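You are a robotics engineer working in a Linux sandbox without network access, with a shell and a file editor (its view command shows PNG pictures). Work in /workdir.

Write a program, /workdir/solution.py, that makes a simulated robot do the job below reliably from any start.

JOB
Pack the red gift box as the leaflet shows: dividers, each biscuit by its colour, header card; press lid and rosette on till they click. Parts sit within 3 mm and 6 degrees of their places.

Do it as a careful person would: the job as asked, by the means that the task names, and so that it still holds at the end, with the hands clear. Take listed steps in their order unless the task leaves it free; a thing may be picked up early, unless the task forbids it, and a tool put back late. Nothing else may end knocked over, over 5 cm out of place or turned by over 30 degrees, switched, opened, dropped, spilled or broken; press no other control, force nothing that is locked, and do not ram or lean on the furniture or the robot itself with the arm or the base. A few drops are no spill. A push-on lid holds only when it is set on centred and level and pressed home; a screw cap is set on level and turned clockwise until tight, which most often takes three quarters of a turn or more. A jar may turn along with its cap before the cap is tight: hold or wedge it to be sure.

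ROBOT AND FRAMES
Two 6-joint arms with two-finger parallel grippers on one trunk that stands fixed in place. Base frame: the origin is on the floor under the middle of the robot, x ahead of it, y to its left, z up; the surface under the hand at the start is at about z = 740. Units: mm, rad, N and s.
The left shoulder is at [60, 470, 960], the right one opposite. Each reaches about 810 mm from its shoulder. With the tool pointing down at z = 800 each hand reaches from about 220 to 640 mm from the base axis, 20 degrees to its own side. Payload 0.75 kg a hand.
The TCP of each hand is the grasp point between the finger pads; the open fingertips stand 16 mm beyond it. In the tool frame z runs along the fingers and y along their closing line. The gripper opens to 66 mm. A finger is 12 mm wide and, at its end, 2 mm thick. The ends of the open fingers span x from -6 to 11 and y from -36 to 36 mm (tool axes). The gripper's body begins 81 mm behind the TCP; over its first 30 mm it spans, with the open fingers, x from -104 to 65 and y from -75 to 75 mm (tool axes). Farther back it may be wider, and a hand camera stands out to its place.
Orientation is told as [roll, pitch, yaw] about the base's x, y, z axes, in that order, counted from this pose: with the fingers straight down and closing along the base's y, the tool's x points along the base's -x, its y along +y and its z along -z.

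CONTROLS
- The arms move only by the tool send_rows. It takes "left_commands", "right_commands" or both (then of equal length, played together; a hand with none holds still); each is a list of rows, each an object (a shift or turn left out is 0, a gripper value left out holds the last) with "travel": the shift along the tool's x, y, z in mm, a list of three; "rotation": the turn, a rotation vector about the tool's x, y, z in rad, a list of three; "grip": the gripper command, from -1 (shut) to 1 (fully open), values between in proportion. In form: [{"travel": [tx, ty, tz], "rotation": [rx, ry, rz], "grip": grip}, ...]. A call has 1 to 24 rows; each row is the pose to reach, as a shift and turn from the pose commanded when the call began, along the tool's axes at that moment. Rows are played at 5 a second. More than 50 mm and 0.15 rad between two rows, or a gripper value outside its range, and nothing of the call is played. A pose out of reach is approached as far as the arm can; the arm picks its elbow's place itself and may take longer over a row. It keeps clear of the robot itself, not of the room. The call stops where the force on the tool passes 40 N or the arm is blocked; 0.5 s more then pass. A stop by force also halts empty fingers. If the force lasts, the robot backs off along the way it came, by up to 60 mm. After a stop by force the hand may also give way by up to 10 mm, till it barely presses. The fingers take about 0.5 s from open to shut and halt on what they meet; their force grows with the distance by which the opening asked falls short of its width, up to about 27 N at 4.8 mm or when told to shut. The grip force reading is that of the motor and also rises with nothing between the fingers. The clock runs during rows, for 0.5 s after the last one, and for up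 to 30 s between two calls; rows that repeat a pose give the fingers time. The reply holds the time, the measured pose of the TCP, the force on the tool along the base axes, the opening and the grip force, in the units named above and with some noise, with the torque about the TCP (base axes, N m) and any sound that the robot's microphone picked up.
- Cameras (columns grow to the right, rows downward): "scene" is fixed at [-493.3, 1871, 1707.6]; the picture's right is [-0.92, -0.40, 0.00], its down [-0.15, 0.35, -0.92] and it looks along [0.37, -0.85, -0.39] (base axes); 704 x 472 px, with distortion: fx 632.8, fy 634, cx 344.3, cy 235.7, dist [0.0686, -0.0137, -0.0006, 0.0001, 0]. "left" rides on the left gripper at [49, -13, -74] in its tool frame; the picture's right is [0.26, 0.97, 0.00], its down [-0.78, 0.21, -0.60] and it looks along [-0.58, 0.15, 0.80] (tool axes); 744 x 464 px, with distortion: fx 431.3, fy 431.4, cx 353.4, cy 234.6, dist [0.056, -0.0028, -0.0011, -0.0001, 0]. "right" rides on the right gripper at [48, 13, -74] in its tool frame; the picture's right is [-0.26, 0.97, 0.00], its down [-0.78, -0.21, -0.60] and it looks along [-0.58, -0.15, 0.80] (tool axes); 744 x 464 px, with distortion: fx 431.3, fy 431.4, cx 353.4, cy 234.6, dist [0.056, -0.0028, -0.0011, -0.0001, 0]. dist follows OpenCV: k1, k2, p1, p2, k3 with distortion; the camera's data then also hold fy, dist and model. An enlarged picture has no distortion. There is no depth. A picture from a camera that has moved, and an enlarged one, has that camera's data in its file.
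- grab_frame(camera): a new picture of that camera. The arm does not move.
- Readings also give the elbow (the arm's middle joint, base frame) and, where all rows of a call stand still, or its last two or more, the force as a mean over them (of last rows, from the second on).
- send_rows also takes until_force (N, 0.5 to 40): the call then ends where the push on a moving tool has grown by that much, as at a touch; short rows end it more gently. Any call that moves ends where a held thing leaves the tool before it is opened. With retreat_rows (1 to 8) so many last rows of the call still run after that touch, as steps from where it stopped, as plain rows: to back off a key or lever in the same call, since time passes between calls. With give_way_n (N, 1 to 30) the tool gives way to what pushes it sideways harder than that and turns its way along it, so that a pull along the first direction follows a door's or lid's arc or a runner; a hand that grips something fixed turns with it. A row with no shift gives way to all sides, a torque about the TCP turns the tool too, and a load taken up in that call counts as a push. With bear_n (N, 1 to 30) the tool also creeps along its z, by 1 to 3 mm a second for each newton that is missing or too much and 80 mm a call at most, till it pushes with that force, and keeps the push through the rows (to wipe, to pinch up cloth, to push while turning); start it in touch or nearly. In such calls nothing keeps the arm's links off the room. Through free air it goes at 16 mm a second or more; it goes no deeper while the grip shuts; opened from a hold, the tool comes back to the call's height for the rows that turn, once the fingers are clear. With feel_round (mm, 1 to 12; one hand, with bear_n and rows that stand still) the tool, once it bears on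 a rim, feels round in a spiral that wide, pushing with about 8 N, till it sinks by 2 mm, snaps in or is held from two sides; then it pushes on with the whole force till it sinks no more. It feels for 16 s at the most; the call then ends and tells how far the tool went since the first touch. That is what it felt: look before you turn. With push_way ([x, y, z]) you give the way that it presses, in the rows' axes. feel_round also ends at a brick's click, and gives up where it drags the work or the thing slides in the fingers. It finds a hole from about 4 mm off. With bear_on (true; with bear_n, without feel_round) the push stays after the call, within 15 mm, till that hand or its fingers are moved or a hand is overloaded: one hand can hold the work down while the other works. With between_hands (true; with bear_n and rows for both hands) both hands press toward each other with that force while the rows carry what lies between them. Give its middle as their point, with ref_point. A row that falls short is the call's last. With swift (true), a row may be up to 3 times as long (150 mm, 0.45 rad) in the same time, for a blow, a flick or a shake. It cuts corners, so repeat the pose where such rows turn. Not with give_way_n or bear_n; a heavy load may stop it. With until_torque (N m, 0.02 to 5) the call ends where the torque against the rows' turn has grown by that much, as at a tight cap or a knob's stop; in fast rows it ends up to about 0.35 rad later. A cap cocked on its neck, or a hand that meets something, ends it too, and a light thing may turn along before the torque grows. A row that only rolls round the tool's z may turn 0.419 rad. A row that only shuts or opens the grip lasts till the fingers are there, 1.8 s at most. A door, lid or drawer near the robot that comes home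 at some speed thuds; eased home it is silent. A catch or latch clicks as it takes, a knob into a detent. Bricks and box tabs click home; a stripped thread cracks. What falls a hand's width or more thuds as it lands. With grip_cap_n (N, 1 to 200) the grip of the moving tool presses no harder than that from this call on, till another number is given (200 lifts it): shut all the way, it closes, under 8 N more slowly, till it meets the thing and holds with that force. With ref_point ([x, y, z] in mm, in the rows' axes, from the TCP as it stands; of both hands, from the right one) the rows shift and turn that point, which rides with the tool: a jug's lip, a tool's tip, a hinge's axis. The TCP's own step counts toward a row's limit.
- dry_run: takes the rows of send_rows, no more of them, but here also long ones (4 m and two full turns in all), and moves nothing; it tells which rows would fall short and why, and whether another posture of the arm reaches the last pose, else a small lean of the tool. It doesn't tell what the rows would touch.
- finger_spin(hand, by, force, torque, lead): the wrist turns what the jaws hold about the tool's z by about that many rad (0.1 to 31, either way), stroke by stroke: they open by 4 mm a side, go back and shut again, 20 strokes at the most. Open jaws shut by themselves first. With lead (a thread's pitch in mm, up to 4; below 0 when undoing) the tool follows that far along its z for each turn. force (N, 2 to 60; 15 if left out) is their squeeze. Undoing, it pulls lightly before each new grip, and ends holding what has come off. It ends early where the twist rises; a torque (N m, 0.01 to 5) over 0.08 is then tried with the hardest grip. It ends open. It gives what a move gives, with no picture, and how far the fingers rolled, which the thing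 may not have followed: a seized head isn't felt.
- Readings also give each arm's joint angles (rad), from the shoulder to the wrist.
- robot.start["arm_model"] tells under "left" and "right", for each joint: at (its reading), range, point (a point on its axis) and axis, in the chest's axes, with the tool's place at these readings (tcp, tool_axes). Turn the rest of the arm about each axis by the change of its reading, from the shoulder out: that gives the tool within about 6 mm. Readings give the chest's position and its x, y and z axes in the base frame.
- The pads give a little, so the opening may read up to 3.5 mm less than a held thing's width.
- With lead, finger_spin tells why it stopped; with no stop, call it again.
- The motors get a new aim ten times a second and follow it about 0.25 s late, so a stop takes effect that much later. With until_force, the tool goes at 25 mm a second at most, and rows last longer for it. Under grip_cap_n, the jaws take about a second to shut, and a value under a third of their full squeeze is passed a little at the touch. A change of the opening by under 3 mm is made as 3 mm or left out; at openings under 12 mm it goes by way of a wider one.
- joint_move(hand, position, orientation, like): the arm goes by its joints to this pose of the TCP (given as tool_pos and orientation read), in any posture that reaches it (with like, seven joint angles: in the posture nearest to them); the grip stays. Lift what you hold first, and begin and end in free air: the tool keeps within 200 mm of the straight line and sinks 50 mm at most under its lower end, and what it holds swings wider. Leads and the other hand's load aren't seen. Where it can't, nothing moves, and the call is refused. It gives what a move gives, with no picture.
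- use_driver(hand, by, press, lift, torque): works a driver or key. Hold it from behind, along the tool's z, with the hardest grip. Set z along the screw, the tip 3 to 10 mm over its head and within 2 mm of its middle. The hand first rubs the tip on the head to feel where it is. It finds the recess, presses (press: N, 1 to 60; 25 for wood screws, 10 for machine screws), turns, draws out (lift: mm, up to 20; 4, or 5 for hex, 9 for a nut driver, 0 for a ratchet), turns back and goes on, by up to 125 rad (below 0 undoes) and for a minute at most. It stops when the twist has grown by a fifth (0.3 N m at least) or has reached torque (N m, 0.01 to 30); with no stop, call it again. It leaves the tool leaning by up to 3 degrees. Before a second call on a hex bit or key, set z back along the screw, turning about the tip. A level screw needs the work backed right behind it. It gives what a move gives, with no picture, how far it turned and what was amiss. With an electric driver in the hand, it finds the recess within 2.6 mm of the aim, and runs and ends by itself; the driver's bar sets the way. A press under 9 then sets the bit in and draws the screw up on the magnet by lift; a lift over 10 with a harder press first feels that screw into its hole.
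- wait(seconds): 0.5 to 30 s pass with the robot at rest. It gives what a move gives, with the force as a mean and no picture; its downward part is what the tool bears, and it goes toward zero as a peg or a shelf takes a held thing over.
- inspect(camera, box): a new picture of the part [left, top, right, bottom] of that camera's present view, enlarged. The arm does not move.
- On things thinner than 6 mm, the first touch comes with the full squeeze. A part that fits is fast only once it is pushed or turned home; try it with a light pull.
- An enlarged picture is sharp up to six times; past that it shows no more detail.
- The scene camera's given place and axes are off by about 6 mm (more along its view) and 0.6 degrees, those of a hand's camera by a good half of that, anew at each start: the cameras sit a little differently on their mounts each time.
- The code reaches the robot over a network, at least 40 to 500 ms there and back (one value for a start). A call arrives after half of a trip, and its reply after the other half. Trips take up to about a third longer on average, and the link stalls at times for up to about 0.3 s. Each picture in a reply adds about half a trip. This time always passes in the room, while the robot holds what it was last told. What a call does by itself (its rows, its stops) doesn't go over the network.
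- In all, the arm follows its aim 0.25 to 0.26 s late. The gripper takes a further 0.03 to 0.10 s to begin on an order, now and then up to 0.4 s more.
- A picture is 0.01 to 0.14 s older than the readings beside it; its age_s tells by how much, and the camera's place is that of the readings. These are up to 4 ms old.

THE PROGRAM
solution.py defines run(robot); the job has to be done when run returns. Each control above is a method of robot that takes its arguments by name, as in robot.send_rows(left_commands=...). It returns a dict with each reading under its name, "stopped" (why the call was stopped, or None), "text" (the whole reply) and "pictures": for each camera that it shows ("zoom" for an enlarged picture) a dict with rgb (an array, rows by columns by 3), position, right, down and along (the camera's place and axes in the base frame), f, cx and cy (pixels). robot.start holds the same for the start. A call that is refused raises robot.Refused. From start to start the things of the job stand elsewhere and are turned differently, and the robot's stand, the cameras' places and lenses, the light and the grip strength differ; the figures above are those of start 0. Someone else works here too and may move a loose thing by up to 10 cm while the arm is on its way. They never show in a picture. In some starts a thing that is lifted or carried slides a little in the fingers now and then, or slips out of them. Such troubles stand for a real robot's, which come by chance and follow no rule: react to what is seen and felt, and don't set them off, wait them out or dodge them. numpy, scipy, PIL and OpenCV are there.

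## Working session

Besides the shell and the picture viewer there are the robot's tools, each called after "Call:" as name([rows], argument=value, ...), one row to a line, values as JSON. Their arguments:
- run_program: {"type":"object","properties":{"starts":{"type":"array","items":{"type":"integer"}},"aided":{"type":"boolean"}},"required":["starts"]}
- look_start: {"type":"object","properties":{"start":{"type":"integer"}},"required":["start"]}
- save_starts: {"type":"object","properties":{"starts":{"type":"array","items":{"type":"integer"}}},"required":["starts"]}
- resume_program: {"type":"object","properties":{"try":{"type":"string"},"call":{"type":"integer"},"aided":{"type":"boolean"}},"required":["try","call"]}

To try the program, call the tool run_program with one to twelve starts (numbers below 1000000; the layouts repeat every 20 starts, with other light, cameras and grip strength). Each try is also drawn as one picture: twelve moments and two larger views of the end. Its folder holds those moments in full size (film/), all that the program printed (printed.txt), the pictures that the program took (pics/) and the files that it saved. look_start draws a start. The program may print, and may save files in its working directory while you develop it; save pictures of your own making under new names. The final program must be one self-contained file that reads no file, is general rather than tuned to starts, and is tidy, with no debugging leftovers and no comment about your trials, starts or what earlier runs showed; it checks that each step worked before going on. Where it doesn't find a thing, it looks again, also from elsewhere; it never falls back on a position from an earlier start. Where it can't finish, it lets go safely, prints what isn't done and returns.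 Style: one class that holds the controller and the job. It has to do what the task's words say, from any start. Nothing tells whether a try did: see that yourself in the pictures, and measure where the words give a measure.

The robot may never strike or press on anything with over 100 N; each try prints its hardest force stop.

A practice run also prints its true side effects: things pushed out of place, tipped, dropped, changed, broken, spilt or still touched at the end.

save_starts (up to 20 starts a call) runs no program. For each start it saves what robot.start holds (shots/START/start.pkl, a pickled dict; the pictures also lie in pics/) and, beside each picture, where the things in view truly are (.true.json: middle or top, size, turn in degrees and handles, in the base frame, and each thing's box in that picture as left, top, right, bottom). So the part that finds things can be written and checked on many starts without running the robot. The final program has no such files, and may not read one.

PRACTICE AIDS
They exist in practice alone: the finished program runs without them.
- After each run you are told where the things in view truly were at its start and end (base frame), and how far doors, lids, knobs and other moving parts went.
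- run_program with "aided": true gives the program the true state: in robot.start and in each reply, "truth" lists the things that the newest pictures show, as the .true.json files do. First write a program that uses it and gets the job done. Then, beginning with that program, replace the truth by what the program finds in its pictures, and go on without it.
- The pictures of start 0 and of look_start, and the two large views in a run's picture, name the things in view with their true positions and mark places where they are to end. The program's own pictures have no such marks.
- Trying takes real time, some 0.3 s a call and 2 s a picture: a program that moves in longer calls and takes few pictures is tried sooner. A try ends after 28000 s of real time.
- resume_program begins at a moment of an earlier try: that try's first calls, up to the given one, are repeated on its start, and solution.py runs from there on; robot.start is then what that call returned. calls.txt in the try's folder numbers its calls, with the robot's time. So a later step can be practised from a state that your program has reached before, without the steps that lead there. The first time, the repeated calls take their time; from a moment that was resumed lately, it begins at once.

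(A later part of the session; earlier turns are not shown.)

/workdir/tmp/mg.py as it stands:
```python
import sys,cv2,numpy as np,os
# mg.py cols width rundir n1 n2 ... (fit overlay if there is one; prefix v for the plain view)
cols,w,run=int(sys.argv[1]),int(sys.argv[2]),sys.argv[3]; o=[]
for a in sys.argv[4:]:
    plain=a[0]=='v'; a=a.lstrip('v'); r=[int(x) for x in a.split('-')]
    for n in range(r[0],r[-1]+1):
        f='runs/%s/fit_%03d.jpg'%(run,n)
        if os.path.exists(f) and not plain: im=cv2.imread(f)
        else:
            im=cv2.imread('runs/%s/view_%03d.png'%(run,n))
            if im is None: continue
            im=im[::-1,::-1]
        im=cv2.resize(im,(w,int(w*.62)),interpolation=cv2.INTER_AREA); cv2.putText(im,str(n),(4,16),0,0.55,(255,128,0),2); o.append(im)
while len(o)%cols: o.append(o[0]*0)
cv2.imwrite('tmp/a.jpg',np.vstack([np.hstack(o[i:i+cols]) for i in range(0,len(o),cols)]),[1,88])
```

View /workdir/tmp/a.jpg

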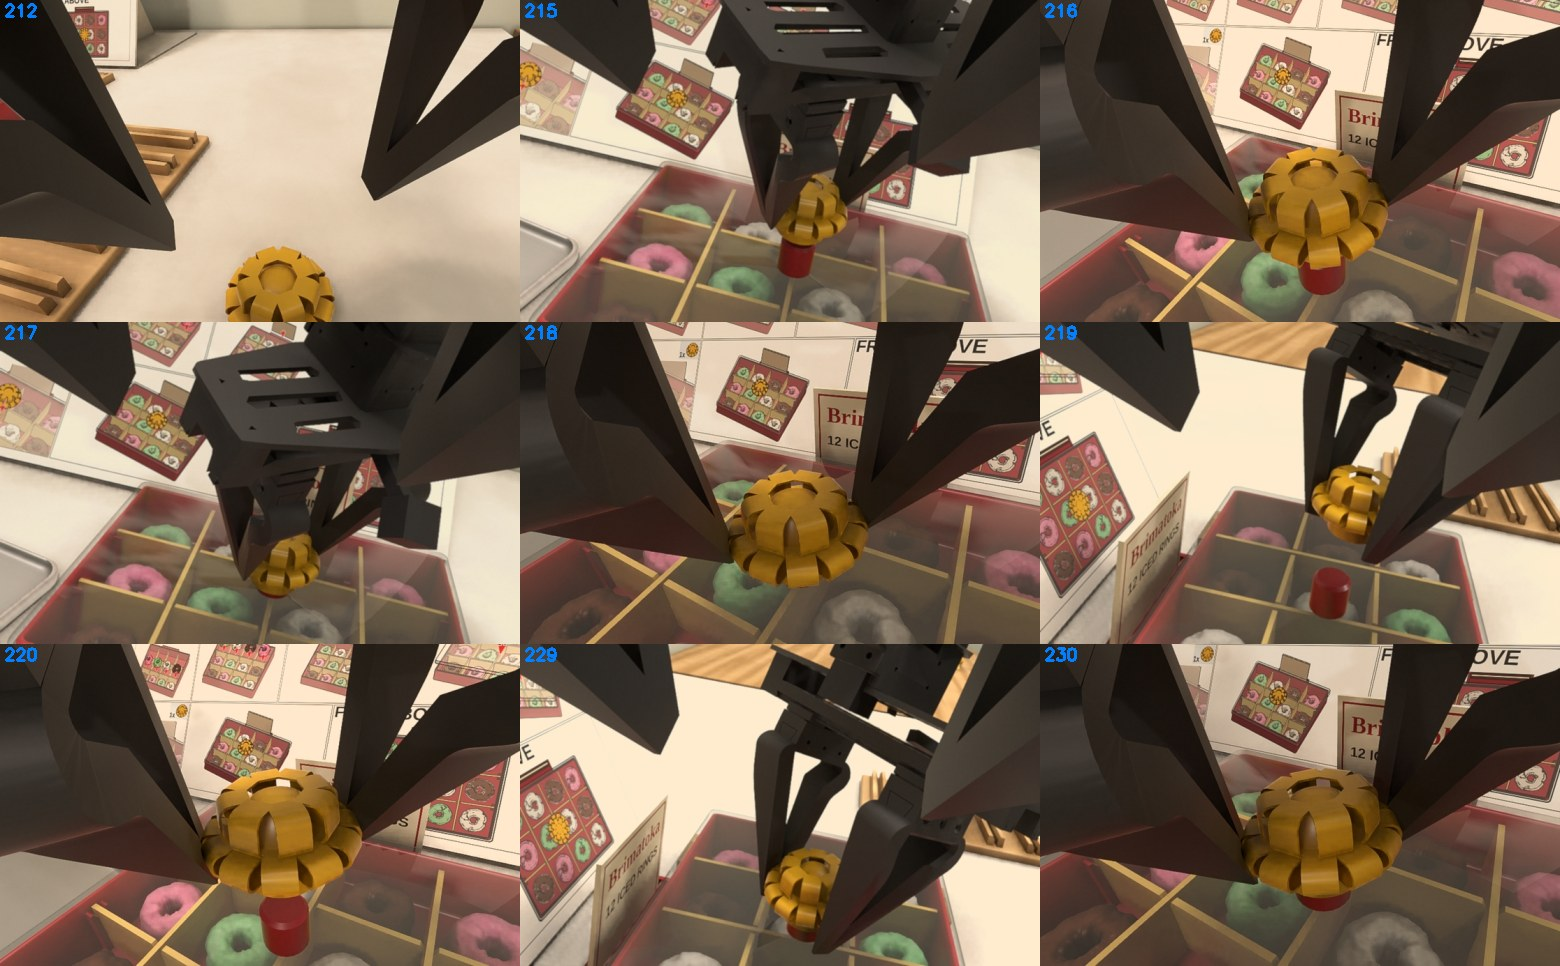

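```bash
cd /workdir && sed -n '/mark surveyed/,/mark step0/p' runs/031_start27/dev.txt | cut -c1-170; sed -n '/mark step1/,$p' runs/031_start27/dev.txt | cut -c1-170 | head -90
```

```text
== mark surveyed call 67 t 122 view 29 cpu 17
PICK long divider None right cost 3.7 at [ 450.73 -244.54] offset -62.0 tilt 0.30 call 67 view 29
   sight True v29 67/72 rest 174/206 s4 95% in box [-45.5 -243.9 22.0 | 0.0 -0.0 -0.0] 
   slide True [0.9 -0.7 0.1 | -0.1 -0.2 0.1] [ 4.  0. -1.] gap 13.3 call 72
   settle 0 True [0.9 -0.7 0.1 | -0.1 -0.2 0.1]
   slide True [-0.3 0.4 0.8 | 0.0 0.1 -0.2] [ 6.  2. -0.] gap 13.3 call 73
   settle 0 True [-0.3 0.4 0.8 | 0.0 0.1 -0.2]
   slide True [-0.9 -1.0 -1.7 | -0.2 0.2 0.2] [-3. -1. -4.] gap 1.2 call 75
   sight True v30 99/155 rest 121/171 s5 60% in box [27.0 -1.2 66.2 | 0.0 -0.5 0.2] in hand [1.2 0.0 1.2 | 0.0 -0.2 0.0]
   slide True [1.1 0.6 4.3 | 0.1 -0.5 0.2] [4. 3. 1.] gap 1.2 call 80
   settle 2 True [0.3 0.0 1.2 | -0.2 0.0 0.1]
   sight False v32 104/161 rest 117/172 s7 30% in box [24.2 -0.0 56.0 | -0.2 0.1 0.1] in hand [1.2 -0.0 1.2 | 0.0 -0.2 0.0]
   settle 0 True [0.4 0.0 1.2 | -0.2 0.1 0.1]
   slide True [0.2 0.1 -1.1 | -0.0 0.0 -0.0] [-13. -10.  -2.] gap 1.2 call 85
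   sight True v34 88/162 rest 108/166 s4 41% in box [24.3 -0.2 46.1 | -0.1 0.0 -0.3] in hand [1.4 -0.2 1.5 | -0.1 -0.0 0.2]
   SINKS 29 True height 28.3
   slide True [-0.7 -1.3 -3.2 | -0.3 0.3 0.0] [-8. -6. -2.] gap 1.2 call 88
   sight False v36 128/157 rest 127/155 s22 30% in box [23.2 -1.4 34.4 | -0.3 0.4 0.0] in hand [1.4 -0.2 1.5 | -0.1 -0.0 0.2]
   SINKS 20 False height 17.0
   slide True [-1.0 -1.4 -5.7 | -0.4 0.4 -0.1] [15. 12. -1.] gap 1.2 call 91
   sight True v38 104/161 rest 114/170 s5 47% in box [23.6 -1.3 56.7 | -1.0 0.5 -0.1] in hand [1.6 -0.0 1.8 | 0.0 0.3 0.0]
   slide True [-1.6 -0.5 -4.4 | -0.3 0.4 -0.1] [ 5.  3. -2.] gap 1.2 call 94
   settle 3 True [-0.4 0.3 0.8 | 0.3 -0.2 0.0]
   sight False v40 98/161 rest 112/166 s1 30% in box [23.7 0.4 56.1 | 0.3 -0.2 0.1] in hand [1.6 -0.0 1.8 | 0.0 0.3 0.0]
   settle 0 True [-0.3 0.3 0.8 | 0.3 -0.2 0.1]
   slide True [-0.4 0.0 0.1 | -0.2 0.0 0.1] [-9. -7. -1.] gap 1.2 call 100
   sight False v42 93/160 rest 104/163 s14 19% in box [23.4 -0.0 46.9 | -0.2 0.1 0.1] in hand [1.6 -0.0 1.8 | 0.0 0.3 0.0]
   SINKS 29 False height 29.2
   slide True [-1.4 -2.0 -4.6 | -0.4 0.4 -0.1] [15. 12. -2.] gap 1.2 call 103
   sight True v44 103/161 rest 115/171 s1 36% in box [22.1 -2.2 57.8 | -0.7 0.4 -0.0] in hand [1.5 -0.0 1.8 | 0.0 0.4 0.0]
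   slide True [-0.0 -0.4 2.3 | 0.1 -0.2 0.0] [-0. -0.  0.] gap 1.2 call 106
   settle 0 True [-0.0 -0.4 2.3 | 0.1 -0.2 0.0]
   sight True v46 103/161 rest 112/168 s3 47% in box [24.0 0.2 57.5 | 0.2 -0.2 0.0] in hand [1.5 -0.1 2.0 | 0.0 0.3 0.0]
   settle 0 True [-0.0 0.1 2.3 | 0.2 -0.2 0.0]
   slide True [-0.5 -0.4 -3.8 | -0.2 0.3 -0.1] [14. 11. -1.] gap 1.2 call 109
   sight True v48 136/161 rest 128/163 s12 38% in box [22.5 -1.0 44.5 | 0.3 0.8 0.2] in hand [1.2 0.5 0.4 | -0.5 -0.3 -0.0]
   SINKS 29 True height 26.9
   slide True [-0.7 0.3 -0.8 | -0.0 0.0 0.3] [11. 10. -1.] gap 1.2 call 112
   sight False v50 133/158 rest 131/158 s21 30% in box [23.0 0.3 37.2 | -0.0 0.0 0.3] in hand [1.2 0.5 0.4 | -0.5 -0.3 -0.0]
   SINKS 20 False height 19.2
   slide True [0.5 -0.5 -2.2 | -0.2 -0.1 -0.2] [ 4.  3. -0.] gap 1.2 call 115
   sight True v52 95/161 rest 113/171 s1 36% in box [24.7 -0.1 59.5 | -0.8 -0.6 -0.2] in hand [1.5 -0.0 1.8 | 0.0 0.3 0.0]
   slide True [0.5 0.5 4.0 | 0.1 -0.4 0.0] [-14. -11.  -1.] gap 1.2 call 118
   settle 1 True [0.1 0.8 1.9 | -0.0 0.0 0.2]
   sight False v54 103/161 rest 109/168 s1 30% in box [23.9 0.8 56.9 | -0.0 0.1 0.3] in hand [1.5 -0.0 1.8 | 0.0 0.3 0.0]
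   settle 7 False [-1.4 -1.6 -1.6 | -0.2 0.2 -0.1]
   slide True [-1.1 -0.8 -1.1 | -0.1 0.2 0.0] [ 3.  2. -0.] gap 1.2 call 129
   sight True v56 90/160 rest 105/163 s5 36% in box [23.1 -0.6 46.8 | 0.3 0.2 0.0] in hand [1.4 0.1 1.2 | -0.2 -0.1 0.0]
   SINKS 29 True height 29.3
   slide True [-0.4 -0.3 -1.1 | -0.1 0.0 0.1] [9. 8. 0.] gap 1.2 call 132
   sight True v58 131/161 rest 130/155 s9 36% in box [23.0 -0.9 37.1 | 0.0 0.6 0.2] in hand [1.3 0.5 0.4 | -0.7 -0.3 0.0]
   SINKS 20 True height 19.2
   slide True [0.4 -0.2 1.2 | -0.1 -0.0 0.1] [10.  7. -0.] gap 1.2 call 135
   sight True v60 59/69 rest 128/140 s2 87% in box [23.7 -0.3 19.3 | -0.4 -0.0 0.0] in hand [1.4 0.3 0.7 | -0.7 0.0 0.1]
   SINKS 0 True height 2.1
   slide True [-0.7 -1.2 -5.3 | -0.3 0.3 -0.2] [ 4.  3. -3.] gap 13.3 call 139
   sight True v62 140/147 rest 178/185 s2 96% in box [24.2 -0.0 18.3 | -0.2 0.3 -0.0] 
   LEFT long divider True [0.2 -0.0 0.3 | -0.2 0.3 -0.0] 
== mark step0 call 142 t 242 view 64 cpu 28
== mark step1 call 179 t 305 view 77 cpu 33
PICK short divider None right cost 3.3 at [ 387.83 -243.76] offset -40.0 tilt 0.30 call 179 view 77
   sight True v77 44/47 rest 217/248 s2 96% in box [-108.8 -243.3 22.0 | -0.0 -0.0 0.2] 
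   slide True [0.5 0.6 -0.5 | -0.0 0.1 -0.2] [ 4.  2. -3.] gap 13.3 call 184
   settle 0 True [0.5 0.6 -0.5 | -0.0 0.1 -0.2]
   slide True [-0.8 0.1 -2.0 | -0.2 0.3 0.0] [-2. -1. -3.] gap 13.3 call 185
   settle 5 True [-0.2 0.6 0.1 | 0.1 0.1 0.2]
   slide True [-1.0 -0.3 0.6 | -0.0 -0.2 0.2] [-4. -1. -1.] gap 1.2 call 192
   sight True v78 55/100 rest 280/309 s7 56% in box [-3.1 -0.7 65.0 | 0.6 -0.1 -90.3] in hand [3.3 0.0 0.4 | 0.0 -0.5 0.0]
   slide True [-1.3 0.4 1.8 | 0.1 0.3 -0.0] [2. 4. 1.] gap 1.2 call 199
   settle 4 True [-0.6 -0.7 -1.3 | 0.3 -0.4 -0.1]
   sight False v80 36/88 rest 269/301 s3 41% in box [-0.5 -0.7 54.0 | 0.5 -0.1 -90.0] in hand [3.3 -0.0 0.4 | 0.0 -0.5 0.0]
   settle 1 True [-0.0 -0.2 0.1 | 0.4 -0.4 0.0]
   slide True [-0.7 0.9 -0.4 | 0.0 0.2 -0.1] [ 3.  4. -1.] gap 1.2 call 207
   sight True v82 53/95 rest 270/293 s4 56% in box [-0.5 0.2 46.5 | -0.2 -0.1 -90.0] in hand [3.3 -0.2 0.9 | 0.3 -0.8 -0.1]
   SINKS 29 True height 28.5
   slide True [-0.5 -0.5 -5.4 | -0.2 0.4 0.2] [-3. -4. -3.] gap 1.2 call 210
   sight True v84 51/85 rest 230/266 s4 60% in box [-0.7 -0.8 32.3 | -0.6 0.0 -90.1] in hand [3.3 -0.5 1.1 | 0.5 -0.8 0.1]
   SINKS 20 True height 14.8
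   slide True [0.7 0.2 -0.3 | 0.0 -0.1 -0.0] [-6. -7.  0.] gap 1.2 call 213
   sight True v86 36/36 rest 211/253 s4 104% in box [0.4 0.4 18.0 | -0.1 -0.1 -90.2] in hand [3.3 -0.5 0.9 | 0.6 -0.6 0.2]
   SINKS 0 True height 0.0
   slide True [-0.8 0.2 -3.0 | 0.2 0.2 0.3] [10. 15. -1.] gap 13.3 call 217
   sight True v88 64/65 rest 331/355 s4 100% in box [0.0 0.3 17.9 | -0.6 -0.5 -90.5] 
   LEFT short divider True [0.0 0.3 -0.1 | -0.7 0.0 -0.5] TRUE [0.0 0.3 0.0] 0.3
PICK short divider None left cost 3.3 at [493.19   1.26] offset -40.0 tilt 0.30 call 220 view 90
   sight True v90 21/24 rest 164/175 s2 93% in box [-0.0 1.3 18.0 | -0.0 -0.0 -90.3] 
   slide True [-0.9 0.8 1.8 | -0.1 0.2 0.2] [ 1. -4. -1.] gap 13.3 call 227
   settle 0 True [-0.9 0.8 1.8 | -0.1 0.2 0.2]
   slide True [0.8 -1.1 5.7 | -0.3 -0.1 0.1] [-12.  16.   1.] gap 13.3 call 228
   settle 4 True [0.3 -0.0 -0.4 | -0.1 -0.0 0.1]
   slide True [-1.6 1.2 -8.8 | 0.4 0.6 0.2] [-5.  9. -3.] gap 1.6 call 234
   sight True v91 86/106 rest 94/244 s4 36% in box [-0.0 48.4 55.5 | -1.0 1.3 -90.3] in hand [0.3 0.0 1.6 | 0.1 1.3 -0.0]
   slide True [-0.1 0.3 -3.2 | 0.1 0.1 -0.1] [ 6. -7. -2.] gap 1.6 call 239
   settle 5 True [-0.6 0.1 -1.1 | -0.0 0.1 -0.2]
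   sight True v93 84/100 rest 112/231 s3 41% in box [-0.6 47.6 54.3 | -0.1 -0.1 -90.2] in hand [0.3 -0.1 1.4 | 0.1 1.1 0.0]
   settle 2 True [-0.2 -0.3 -0.6 | -0.3 -0.2 -0.2]
   slide True [-0.4 -0.4 0.1 | 0.0 0.1 0.2] [-2.  2. -0.] gap 1.6 call 249
   sight True v95 86/96 rest 112/208 s7 63% in box [-0.3 47.9 46.9 | -0.1 -0.6 -90.3] in hand [0.4 -0.1 1.5 | 0.7 0.7 0.2]
   SINKS 29 True height 29.2
   slide True [-0.8 -0.4 -1.6 | 0.0 0.2 0.4] [-6.  8. -1.] gap 1.6 call 252
   sight True v97 85/94 rest 101/191 s3 91% in box [-0.6 48.1 36.2 | -0.6 0.1 -89.7] in hand [0.5 -0.2 1.1 | 0.9 1.0 0.1]
   SINKS 20 True height 18.8
   slide True [3.6 -3.3 12.1 | -0.8 -0.9 0.0] [ 1. -3.  9.] gap 1.6 call 255
   sight True v99 30/32 rest 106/178 s19 98% in box [0.6 47.3 31.4 | 0.3 -1.6 -89.8] in hand [0.5 -0.2 1.1 | 0.9 0.7 0.1]
   SINKS 0 False height 14.9
   slide True [0.1 0.7 -2.9 | -0.0 0.0 0.1] [ 3. -5. -3.] gap 1.6 call 258
   sight True v101 80/105 rest 69/249 s1 36% in box [0.8 48.1 59.6 | 0.6 -0.5 -89.3] in hand [0.3 0.0 1.4 | 0.0 1.2 -0.0]
   slide True [0.0 -0.2 -0.6 | -0.1 0.1 0.2] [ 4. -7. -2.] gap 1.6 call 261
   settle 0 True [0.0 -0.2 -0.6 | -0.1 0.1 0.2]
   sight True v103 84/100 rest 108/244 s2 41% in box [0.0 47.7 54.6 | -0.2 -0.1 -89.8] in hand [0.3 -0.1 1.4 | 0.1 1.2 0.0]
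   settle 0 True [0.1 -0.4 -0.4 | -0.2 0.1 0.2]
   slide True [-1.5 1.2 -3.0 | 0.3 0.4 0.2] [-1.  2. -2.] gap 1.6 call 264
   sight True v105 84/95 rest 100/199 s5 67% in box [-1.3 49.4 43.8 | -0.3 -0.1 -90.3] in hand [0.3 -0.2 1.4 | 0.7 1.0 0.2]
   SINKS 29 True height 26.0
   slide True [-0.3 0.3 -2.0 | 0.1 0.1 -0.0] [-0.  2. -2.] gap 1.6 call 267
   sight True v107 84/94 rest 107/186 s8 90% in box [-0.5 48.7 35.5 | -0.2 0.1 -90.0] in hand [0.5 -0.1 0.9 | 0.9 0.9 0.0]
   SINKS 20 True height 17.7
   slide True [0.1 -1.4 10.4 | -0.1 -0.4 0.3] [-3. -1.  9.] gap 1.6 call 270
   sight True v109 29/33 rest 108/179 s21 92% in box [-0.5 46.6 31.5 | 1.9 -1.9 -89.2] in hand [0.1 -0.4 -0.5 | 0.6 -1.0 -0.3]
   SINKS 0 False height 16.4
   slide True [-0.7 0.6 -2.3 | -0.2 0.2 0.0] [  7. -12.  -1.] gap 1.6 call 273
   sight True v111 79/106 rest 78/250 s5 74% in box [-0.7 47.3 58.5 | 1.5 -0.9 -89.2] in hand [0.1 0.1 1.1 | 0.0 -0.4 -0.0]
   slide True [-0.2 0.1 2.8 | -0.1 0.1 0.3] [-8. 10. -2.] gap 1.6 call 276
   settle 1 True [-0.4 0.9 -0.5 | 0.3 0.3 0.1]
   sight True v113 91/104 rest 103/230 s4 52% in box [-0.4 48.6 54.7 | 0.0 0.5 -90.1] in hand [-0.1 -0.0 0.8 | 0.1 -0.3 0.0]
   settle 1 True [-0.0 0.2 0.2 | 0.3 0.2 -0.1]
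   slide True [-0.6 1.2 -2.7 | 0.3 0.3 0.4] [ 0. -0. -2.] gap 1.6 call 281
   sight True v115 89/98 rest 107/201 s8 74% in box [-0.6 49.4 44.7 | -0.3 -0.4 -90.0] in hand [-0.0 -0.2 0.5 | 0.7 -0.6 0.2]
   SINKS 29 True height 26.8
   slide True [0.0 -0.5 -2.3 | 0.0 0.1 0.0] [  9. -11.  -2.] gap 1.6 call 284
   sight True v117 88/96 rest 101/187 s4 91% in box [0.1 48.3 35.3 | -0.2 0.1 -90.0] in hand [0.2 0.1 0.5 | 0.8 -0.4 0.0]
   SINKS 20 True height 17.6
   slide True [1.4 -1.0 12.0 | -0.2 -0.5 0.2] [-3.  3. 11.] gap 1.6 call 287
   sight True v119 30/34 rest 108/180 s2 92% in box [1.2 47.2 30.9 | 0.5 -0.8 -89.8] in hand [0.1 0.1 0.4 | 0.8 -0.7 0.0]
   SINKS 0 False height 13.9
   slide True [-1.5 1.2 -1.7 | -0.1 0.1 0.3] [-7.  8. -3.] gap 1.6 call 290
   sight True v121 91/103 rest 73/255 s2 63% in box [0.2 48.1 60.5 | 0.5 0.1 -89.3] in hand [0.0 0.0 1.0 | 0.1 -0.3 0.0]
   slide True [-1.6 -0.4 -1.9 | -0.1 0.1 0.1] [  8. -11.  -1.] gap 1.6 call 293
   settle 1 True [-0.4 0.7 -2.3 | -0.1 -0.1 0.1]
   sight True v123 86/99 rest 112/224 s5 47% in box [-0.8 48.6 53.3 | -0.0 -0.3 -89.9] in hand [-0.1 -0.1 0.6 | 0.1 -0.3 0.0]
   settle 1 True [-0.4 -0.3 -1.5 | -0.4 -0.4 0.0]
   slide True [-0.3 0.4 -2.1 | 0.0 0.1 0.1] [  8. -12.  -1.] gap 1.6 call 298
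   sight True v125 88/97 rest 106/204 s6 73% in box [-0.5 48.8 44.3 | -0.3 -0.2 -90.3] in hand [0.5 -0.0 0.7 | 0.5 -0.4 0.2]
   SINKS 29 True height 26.4
   slide True [-0.7 0.5 -3.5 | 0.1 0.2 0.1] [ 5. -7. -2.] gap 1.6 call 301
   sight True v127 86/95 rest 105/183 s10 92% in box [-0.2 48.6 34.6 | -0.1 -0.0 -90.0] in hand [0.3 -0.2 -0.3 | 0.7 -0.6 0.0]
   SINKS 20 True height 16.7
   slide True [-0.0 -1.0 10.9 | -0.2 -0.4 0.3] [-14.  15.   8.] gap 1.6 call 304
   sight True v129 31/36 rest 109/180 s20 90% in box [-0.2 46.8 31.4 | 1.4 -1.5 -89.2] in hand [0.0 -0.5 -1.2 | 0.5 -2.0 -0.2]
```

```bash
cd /workdir && python tmp/mg.py 3 520 031_start27 88-99
```

```text
(no output)
```

View /workdir/tmp/a.jpg

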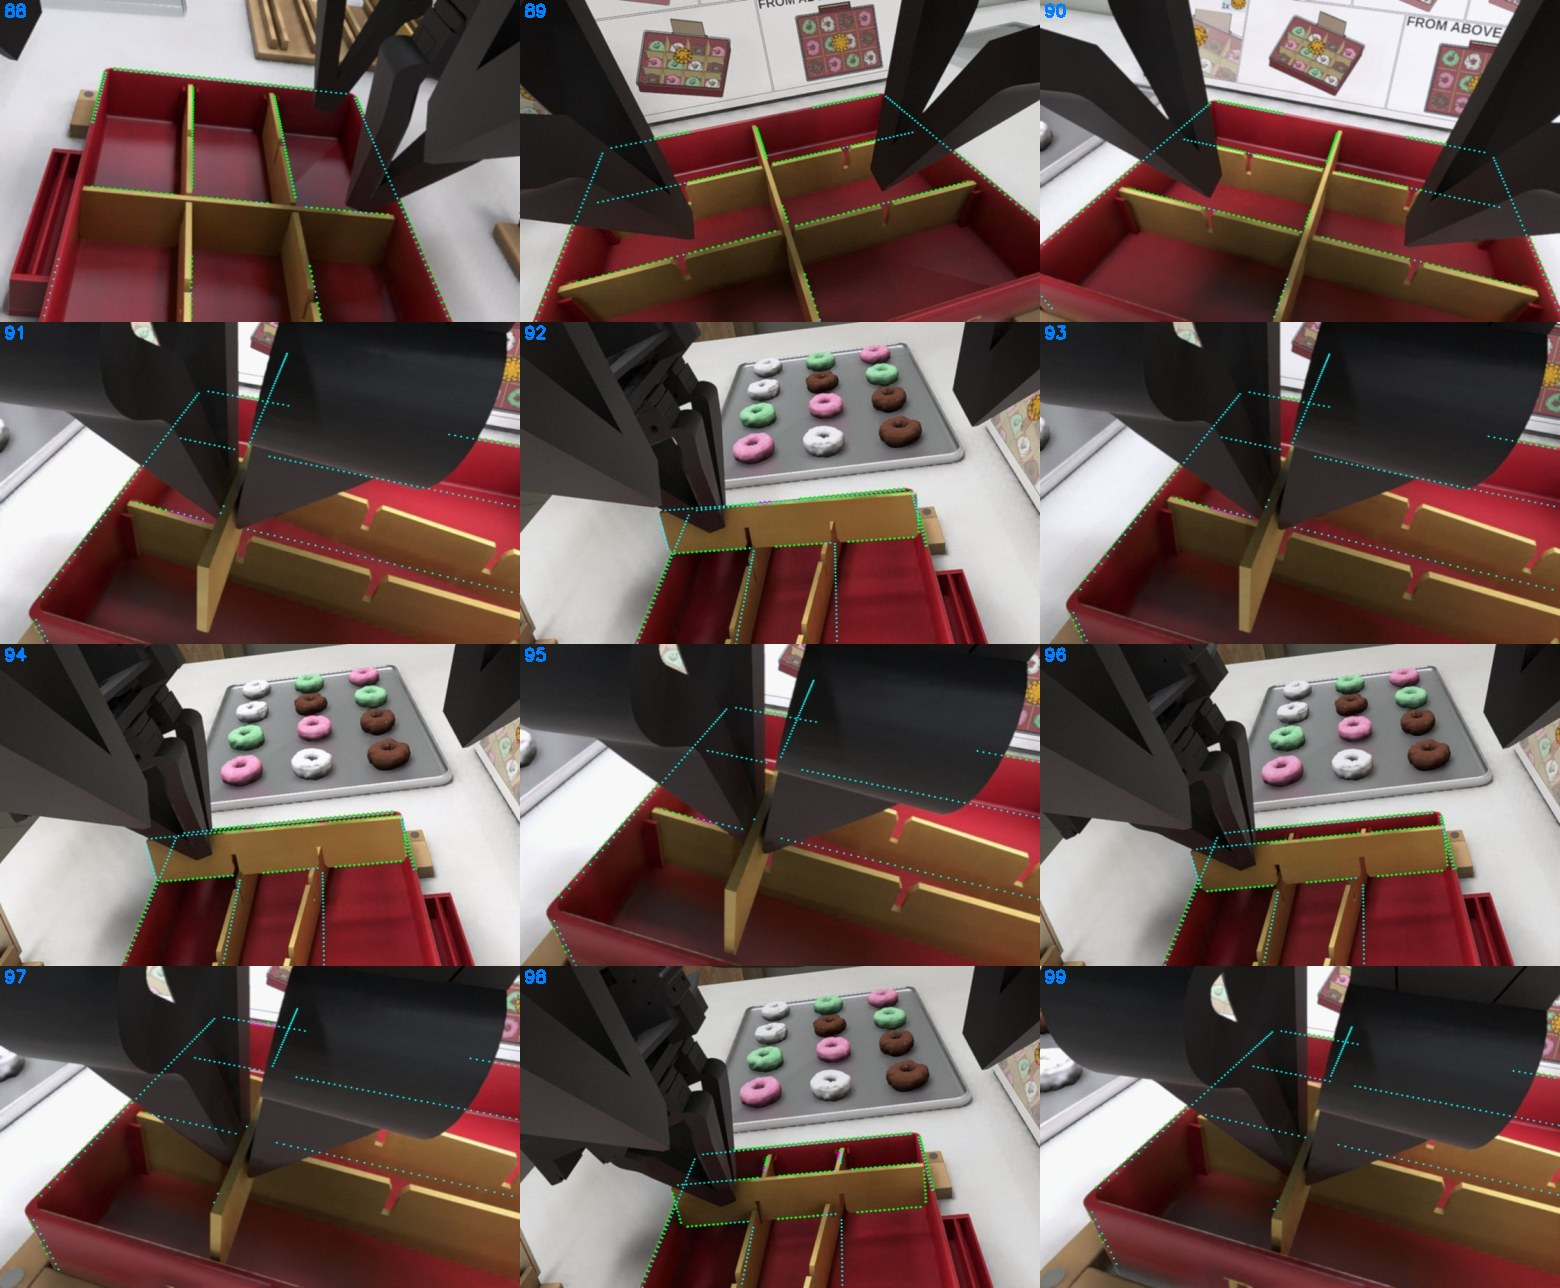

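```bash
cd /workdir && sed -n '/mark step0/,/mark step1/p' runs/031_start18/dev.txt | cut -c1-160 | grep -v settle | head -34; echo ...; sed -n '/mark step0/,/mark step1/p' runs/031_start18/dev.txt | cut -c1-160 | tail -18; sed -n '/mark step1/,$p' runs/031_start18/dev.txt | cut -c1-170 | head -40
```

```text
== mark step0 call 103 t 182 view 42 cpu 20
PICK long divider None right cost 3.4 at [ 460.18 -254.25] offset -62.0 tilt 0.30 call 103 view 42
   sight True v42 53/66 rest 181/213 s2 82% in box [-75.7 -245.6 22.0 | 0.0 -0.0 0.6] 
   slide True [1.3 0.2 1.4 | -0.0 -0.2 -0.2] [ 3.  0. -0.] gap 13.3 call 108
   slide True [0.3 -0.1 0.7 | -0.1 -0.1 -0.1] [ 1.  0. -3.] gap 13.3 call 110
   slide True [-0.9 -0.2 0.9 | -0.1 -0.0 0.1] [ 0.  0. -2.] gap 1.2 call 112
   sight True v43 91/101 rest 138/178 s14 91% in box [-24.8 0.1 52.8 | -5.5 -0.2 0.1] in hand [5.1 0.2 11.0 | -0.1 5.6 -0.0]
   slide True [-0.2 0.1 -1.2 | 0.1 0.1 -0.2] [16. 10. -1.] gap 1.2 call 118
   sight True v45 76/100 rest 126/176 s12 63% in box [-24.3 -0.2 53.6 | 0.1 -0.2 -0.3] in hand [5.0 0.1 10.7 | -0.0 5.5 0.0]
   slide True [-0.0 0.2 -0.0 | 0.0 -0.0 0.2] [13. 10. -1.] gap 1.2 call 125
   sight True v47 74/100 rest 127/170 s6 52% in box [-24.9 0.1 47.3 | -0.0 0.4 0.6] in hand [5.1 0.6 10.7 | -0.6 5.5 -0.1]
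   SINKS 29 True height 29.3
   slide True [-0.0 0.4 2.3 | 0.0 -0.1 0.4] [7. 5. 0.] gap 1.2 call 128
   sight True v49 89/107 rest 190/226 s4 52% in box [-24.7 0.4 40.2 | 0.2 0.1 0.4] in hand [5.0 0.8 11.0 | -1.0 5.4 -0.1]
   SINKS 20 True height 22.5
   slide True [-0.1 0.5 0.3 | 0.2 -0.0 0.3] [ 6.  4. -2.] gap 1.2 call 131
   sight False v51 6/12 rest 185/205 s8 62% in box [-24.5 0.6 18.5 | 0.2 -0.0 0.3] in hand [5.0 0.8 11.0 | -1.0 5.4 -0.1]
   SINKS 0 False height 0.8
   slide True [-0.1 -0.9 -3.2 | -0.3 0.3 0.0] [ 4.  3. -3.] gap 1.2 call 134
   sight True v53 84/101 rest 134/183 s4 84% in box [-24.0 -0.3 59.2 | -0.1 -0.7 0.2] in hand [5.0 0.1 11.1 | -0.1 5.3 -0.0]
   slide True [-0.8 1.0 3.4 | 0.1 -0.2 0.2] [-2. -1.  1.] gap 1.2 call 137
   sight True v55 80/101 rest 131/180 s2 74% in box [-23.7 0.2 57.0 | 0.1 -0.4 -0.1] in hand [5.0 0.0 10.9 | -0.0 5.4 0.0]
   slide True [1.2 -1.1 -2.1 | -0.2 0.1 -0.2] [ 9.  5. -3.] gap 1.2 call 141
   sight True v57 116/138 rest 129/167 s8 52% in box [-23.3 -1.2 44.9 | -0.0 0.9 0.2] in hand [5.0 0.6 11.0 | -0.9 5.2 -0.1]
   SINKS 29 True height 27.0
   slide True [0.9 0.1 4.2 | 0.3 -0.3 0.1] [6. 3. 1.] gap 1.2 call 144
   sight True v59 88/106 rest 128/164 s3 63% in box [-23.3 0.2 43.2 | 1.0 -0.2 -0.1] in hand [4.6 0.6 10.4 | -1.1 4.5 0.0]
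   slide True [0.3 -0.1 1.9 | 0.0 0.1 0.1] [-13.  -8.  -2.] gap 1.2 call 147
   sight True v61 90/107 rest 177/226 s3 52% in box [-23.8 -0.3 40.5 | 3.0 0.2 -0.7] in hand [3.5 0.3 7.9 | -0.9 2.2 0.3]
   SINKS 20 False height 27.5
   slide True [-1.3 -1.2 -2.3 | -0.2 0.2 0.2] [-8. -4. -3.] gap 1.2 call 150
   sight True v63 76/98 rest 127/180 s7 74% in box [-24.2 -0.8 60.3 | 2.9 -0.5 0.1] in hand [3.3 -0.1 8.4 | -0.1 2.1 -0.0]
   slide True [0.9 0.7 1.9 | 0.2 0.0 -0.1] [13.  9.  0.] gap 1.2 call 153
   sight True v65 83/100 rest 127/179 s4 84% in box [-23.3 0.6 57.1 | 0.2 -0.1 -0.2] in hand [3.3 0.0 7.8 | -0.1 2.1 -0.0]
...
   sight True v139 74/85 rest 164/191 s6 87% in box [-24.2 -1.0 63.9 | 0.0 -0.9 -0.2] in hand [2.7 0.1 6.4 | -0.0 1.5 0.0]
   slide True [0.0 -0.8 -0.3 | 0.1 0.0 -0.1] [-0.  0. -2.] gap 1.2 call 284
   settle 0 True [0.0 -0.8 -0.3 | 0.1 0.0 -0.1]
   sight True v141 78/88 rest 161/179 s2 49% in box [-23.9 -0.3 54.4 | 0.1 -0.1 -0.1] in hand [2.5 0.1 6.8 | 0.0 1.6 0.0]
   settle 0 True [0.0 -0.3 -0.7 | 0.1 -0.1 -0.1]
   slide True [-1.2 -0.6 -3.3 | -0.3 0.3 0.0] [-7. -4. -3.] gap 1.2 call 287
   sight True v143 86/97 rest 222/242 s2 53% in box [-24.7 -1.0 42.8 | -0.4 0.3 -0.2] in hand [3.3 -0.1 7.2 | 0.0 1.7 0.1]
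   SINKS 29 True height 25.5
   slide True [-1.1 -1.7 -5.3 | -0.3 0.4 0.3] [-5. -3. -4.] gap 1.2 call 290
   sight True v145 86/101 rest 201/228 s4 47% in box [-24.4 -1.2 32.7 | -0.3 0.6 -0.0] in hand [3.3 -0.1 7.1 | -0.1 1.7 0.1]
   SINKS 20 True height 15.2
   slide True [0.5 0.3 0.3 | 0.1 0.3 -0.1] [-0. -1.  0.] gap 1.2 call 293
   sight True v147 63/70 rest 197/216 s4 92% in box [-24.3 0.2 18.3 | -0.2 0.3 -0.0] in hand [3.4 -0.1 7.3 | -0.1 2.0 0.1]
   SINKS 0 True height 0.6
   slide True [-0.2 -0.2 0.6 | -0.0 0.0 -0.0] [15. 11. -1.] gap 13.2 call 297
   sight True v149 133/141 rest 350/380 s3 95% in box [-24.0 0.0 17.9 | -0.2 0.1 -0.0] 
   LEFT long divider True [0.0 0.0 -0.1 | -0.2 0.1 -0.0] 
== mark step1 call 300 t 472 view 151 cpu 55
== mark step1 call 300 t 472 view 151 cpu 55
PICK short divider None right cost 4.5 at [ 428.38 -254.23] offset -40.0 tilt 0.45 call 300 view 151
   sight True v151 47/47 rest 242/256 s4 103% in box [-108.6 -244.0 22.0 | -0.0 -0.0 0.1] 
   slide True [-1.8 -0.4 -3.2 | -0.2 0.5 -0.1] [ 3.  1. -4.] gap 13.4 call 305
   settle 2 True [-0.9 -0.2 -1.4 | 0.0 0.2 -0.0]
   slide True [-1.5 -0.1 -2.8 | -0.1 0.5 -0.0] [-3. -0. -4.] gap 13.4 call 308
   settle 1 True [-0.1 -0.5 -0.4 | -0.2 0.1 0.0]
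   slide True [1.9 0.8 2.3 | 0.3 -0.3 0.3] [ 5.  2. -0.] gap 1.4 call 311
   sight False v152 64/113 rest 248/358 s38 10% in box [-0.2 0.3 64.8 | 0.2 0.1 -90.3] in hand [-0.6 -0.0 -0.1 | 0.0 0.0 0.0]
Trouble: the short divider is not seen in the hand
   slide True [-1.2 -1.0 -5.5 | -0.2 0.4 -0.2] [15. 20. -2.] gap 1.4 call 318
   sight False v154 70/114 rest 255/364 s38 10% in box [-0.3 0.9 65.2 | 0.0 0.1 -90.1] in hand [-0.6 -0.0 -0.1 | 0.0 0.0 0.0]
Trouble: the short divider is not seen in the hand
   slide True [-0.4 -0.8 -2.7 | -0.1 0.2 -0.4] [14. 20. -1.] gap 1.4 call 322
   sight False v156 21/115 rest 250/363 s33 10% in box [-0.3 0.3 64.9 | 0.0 0.3 -90.4] in hand [-0.6 -0.0 -0.1 | 0.0 0.0 0.0]
Trouble: the short divider is not seen in the hand
   slide True [0.8 1.2 -1.3 | 0.0 -0.0 -0.2] [ 8. 11. -1.] gap 1.4 call 326
   sight False v158 2/115 rest 289/352 s14 3% in box [-0.9 -0.6 63.2 | -0.2 -0.1 -90.1] in hand [-0.6 -0.0 -0.1 | 0.0 0.0 0.0]
Trouble: the short divider is not seen in the hand
Trouble: the short divider could not be set down
   call 331 send_rows stopped: stopped in row 3 (right hand): the force on the tool changed by as much as was asked; the commanded pose now lies on the row's line, as far
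Not done: short divider, short divider, short divider, brown biscuit, pink biscuit, green biscuit, white biscuit, pink biscuit, green biscuit, white biscuit, brown biscui
calls 335 views 160 cpu 128
```

```bash
cd /workdir && python tmp/mg.py 3 520 031_start18 43-44 49-52 152-157
```

```text
(no output)
```

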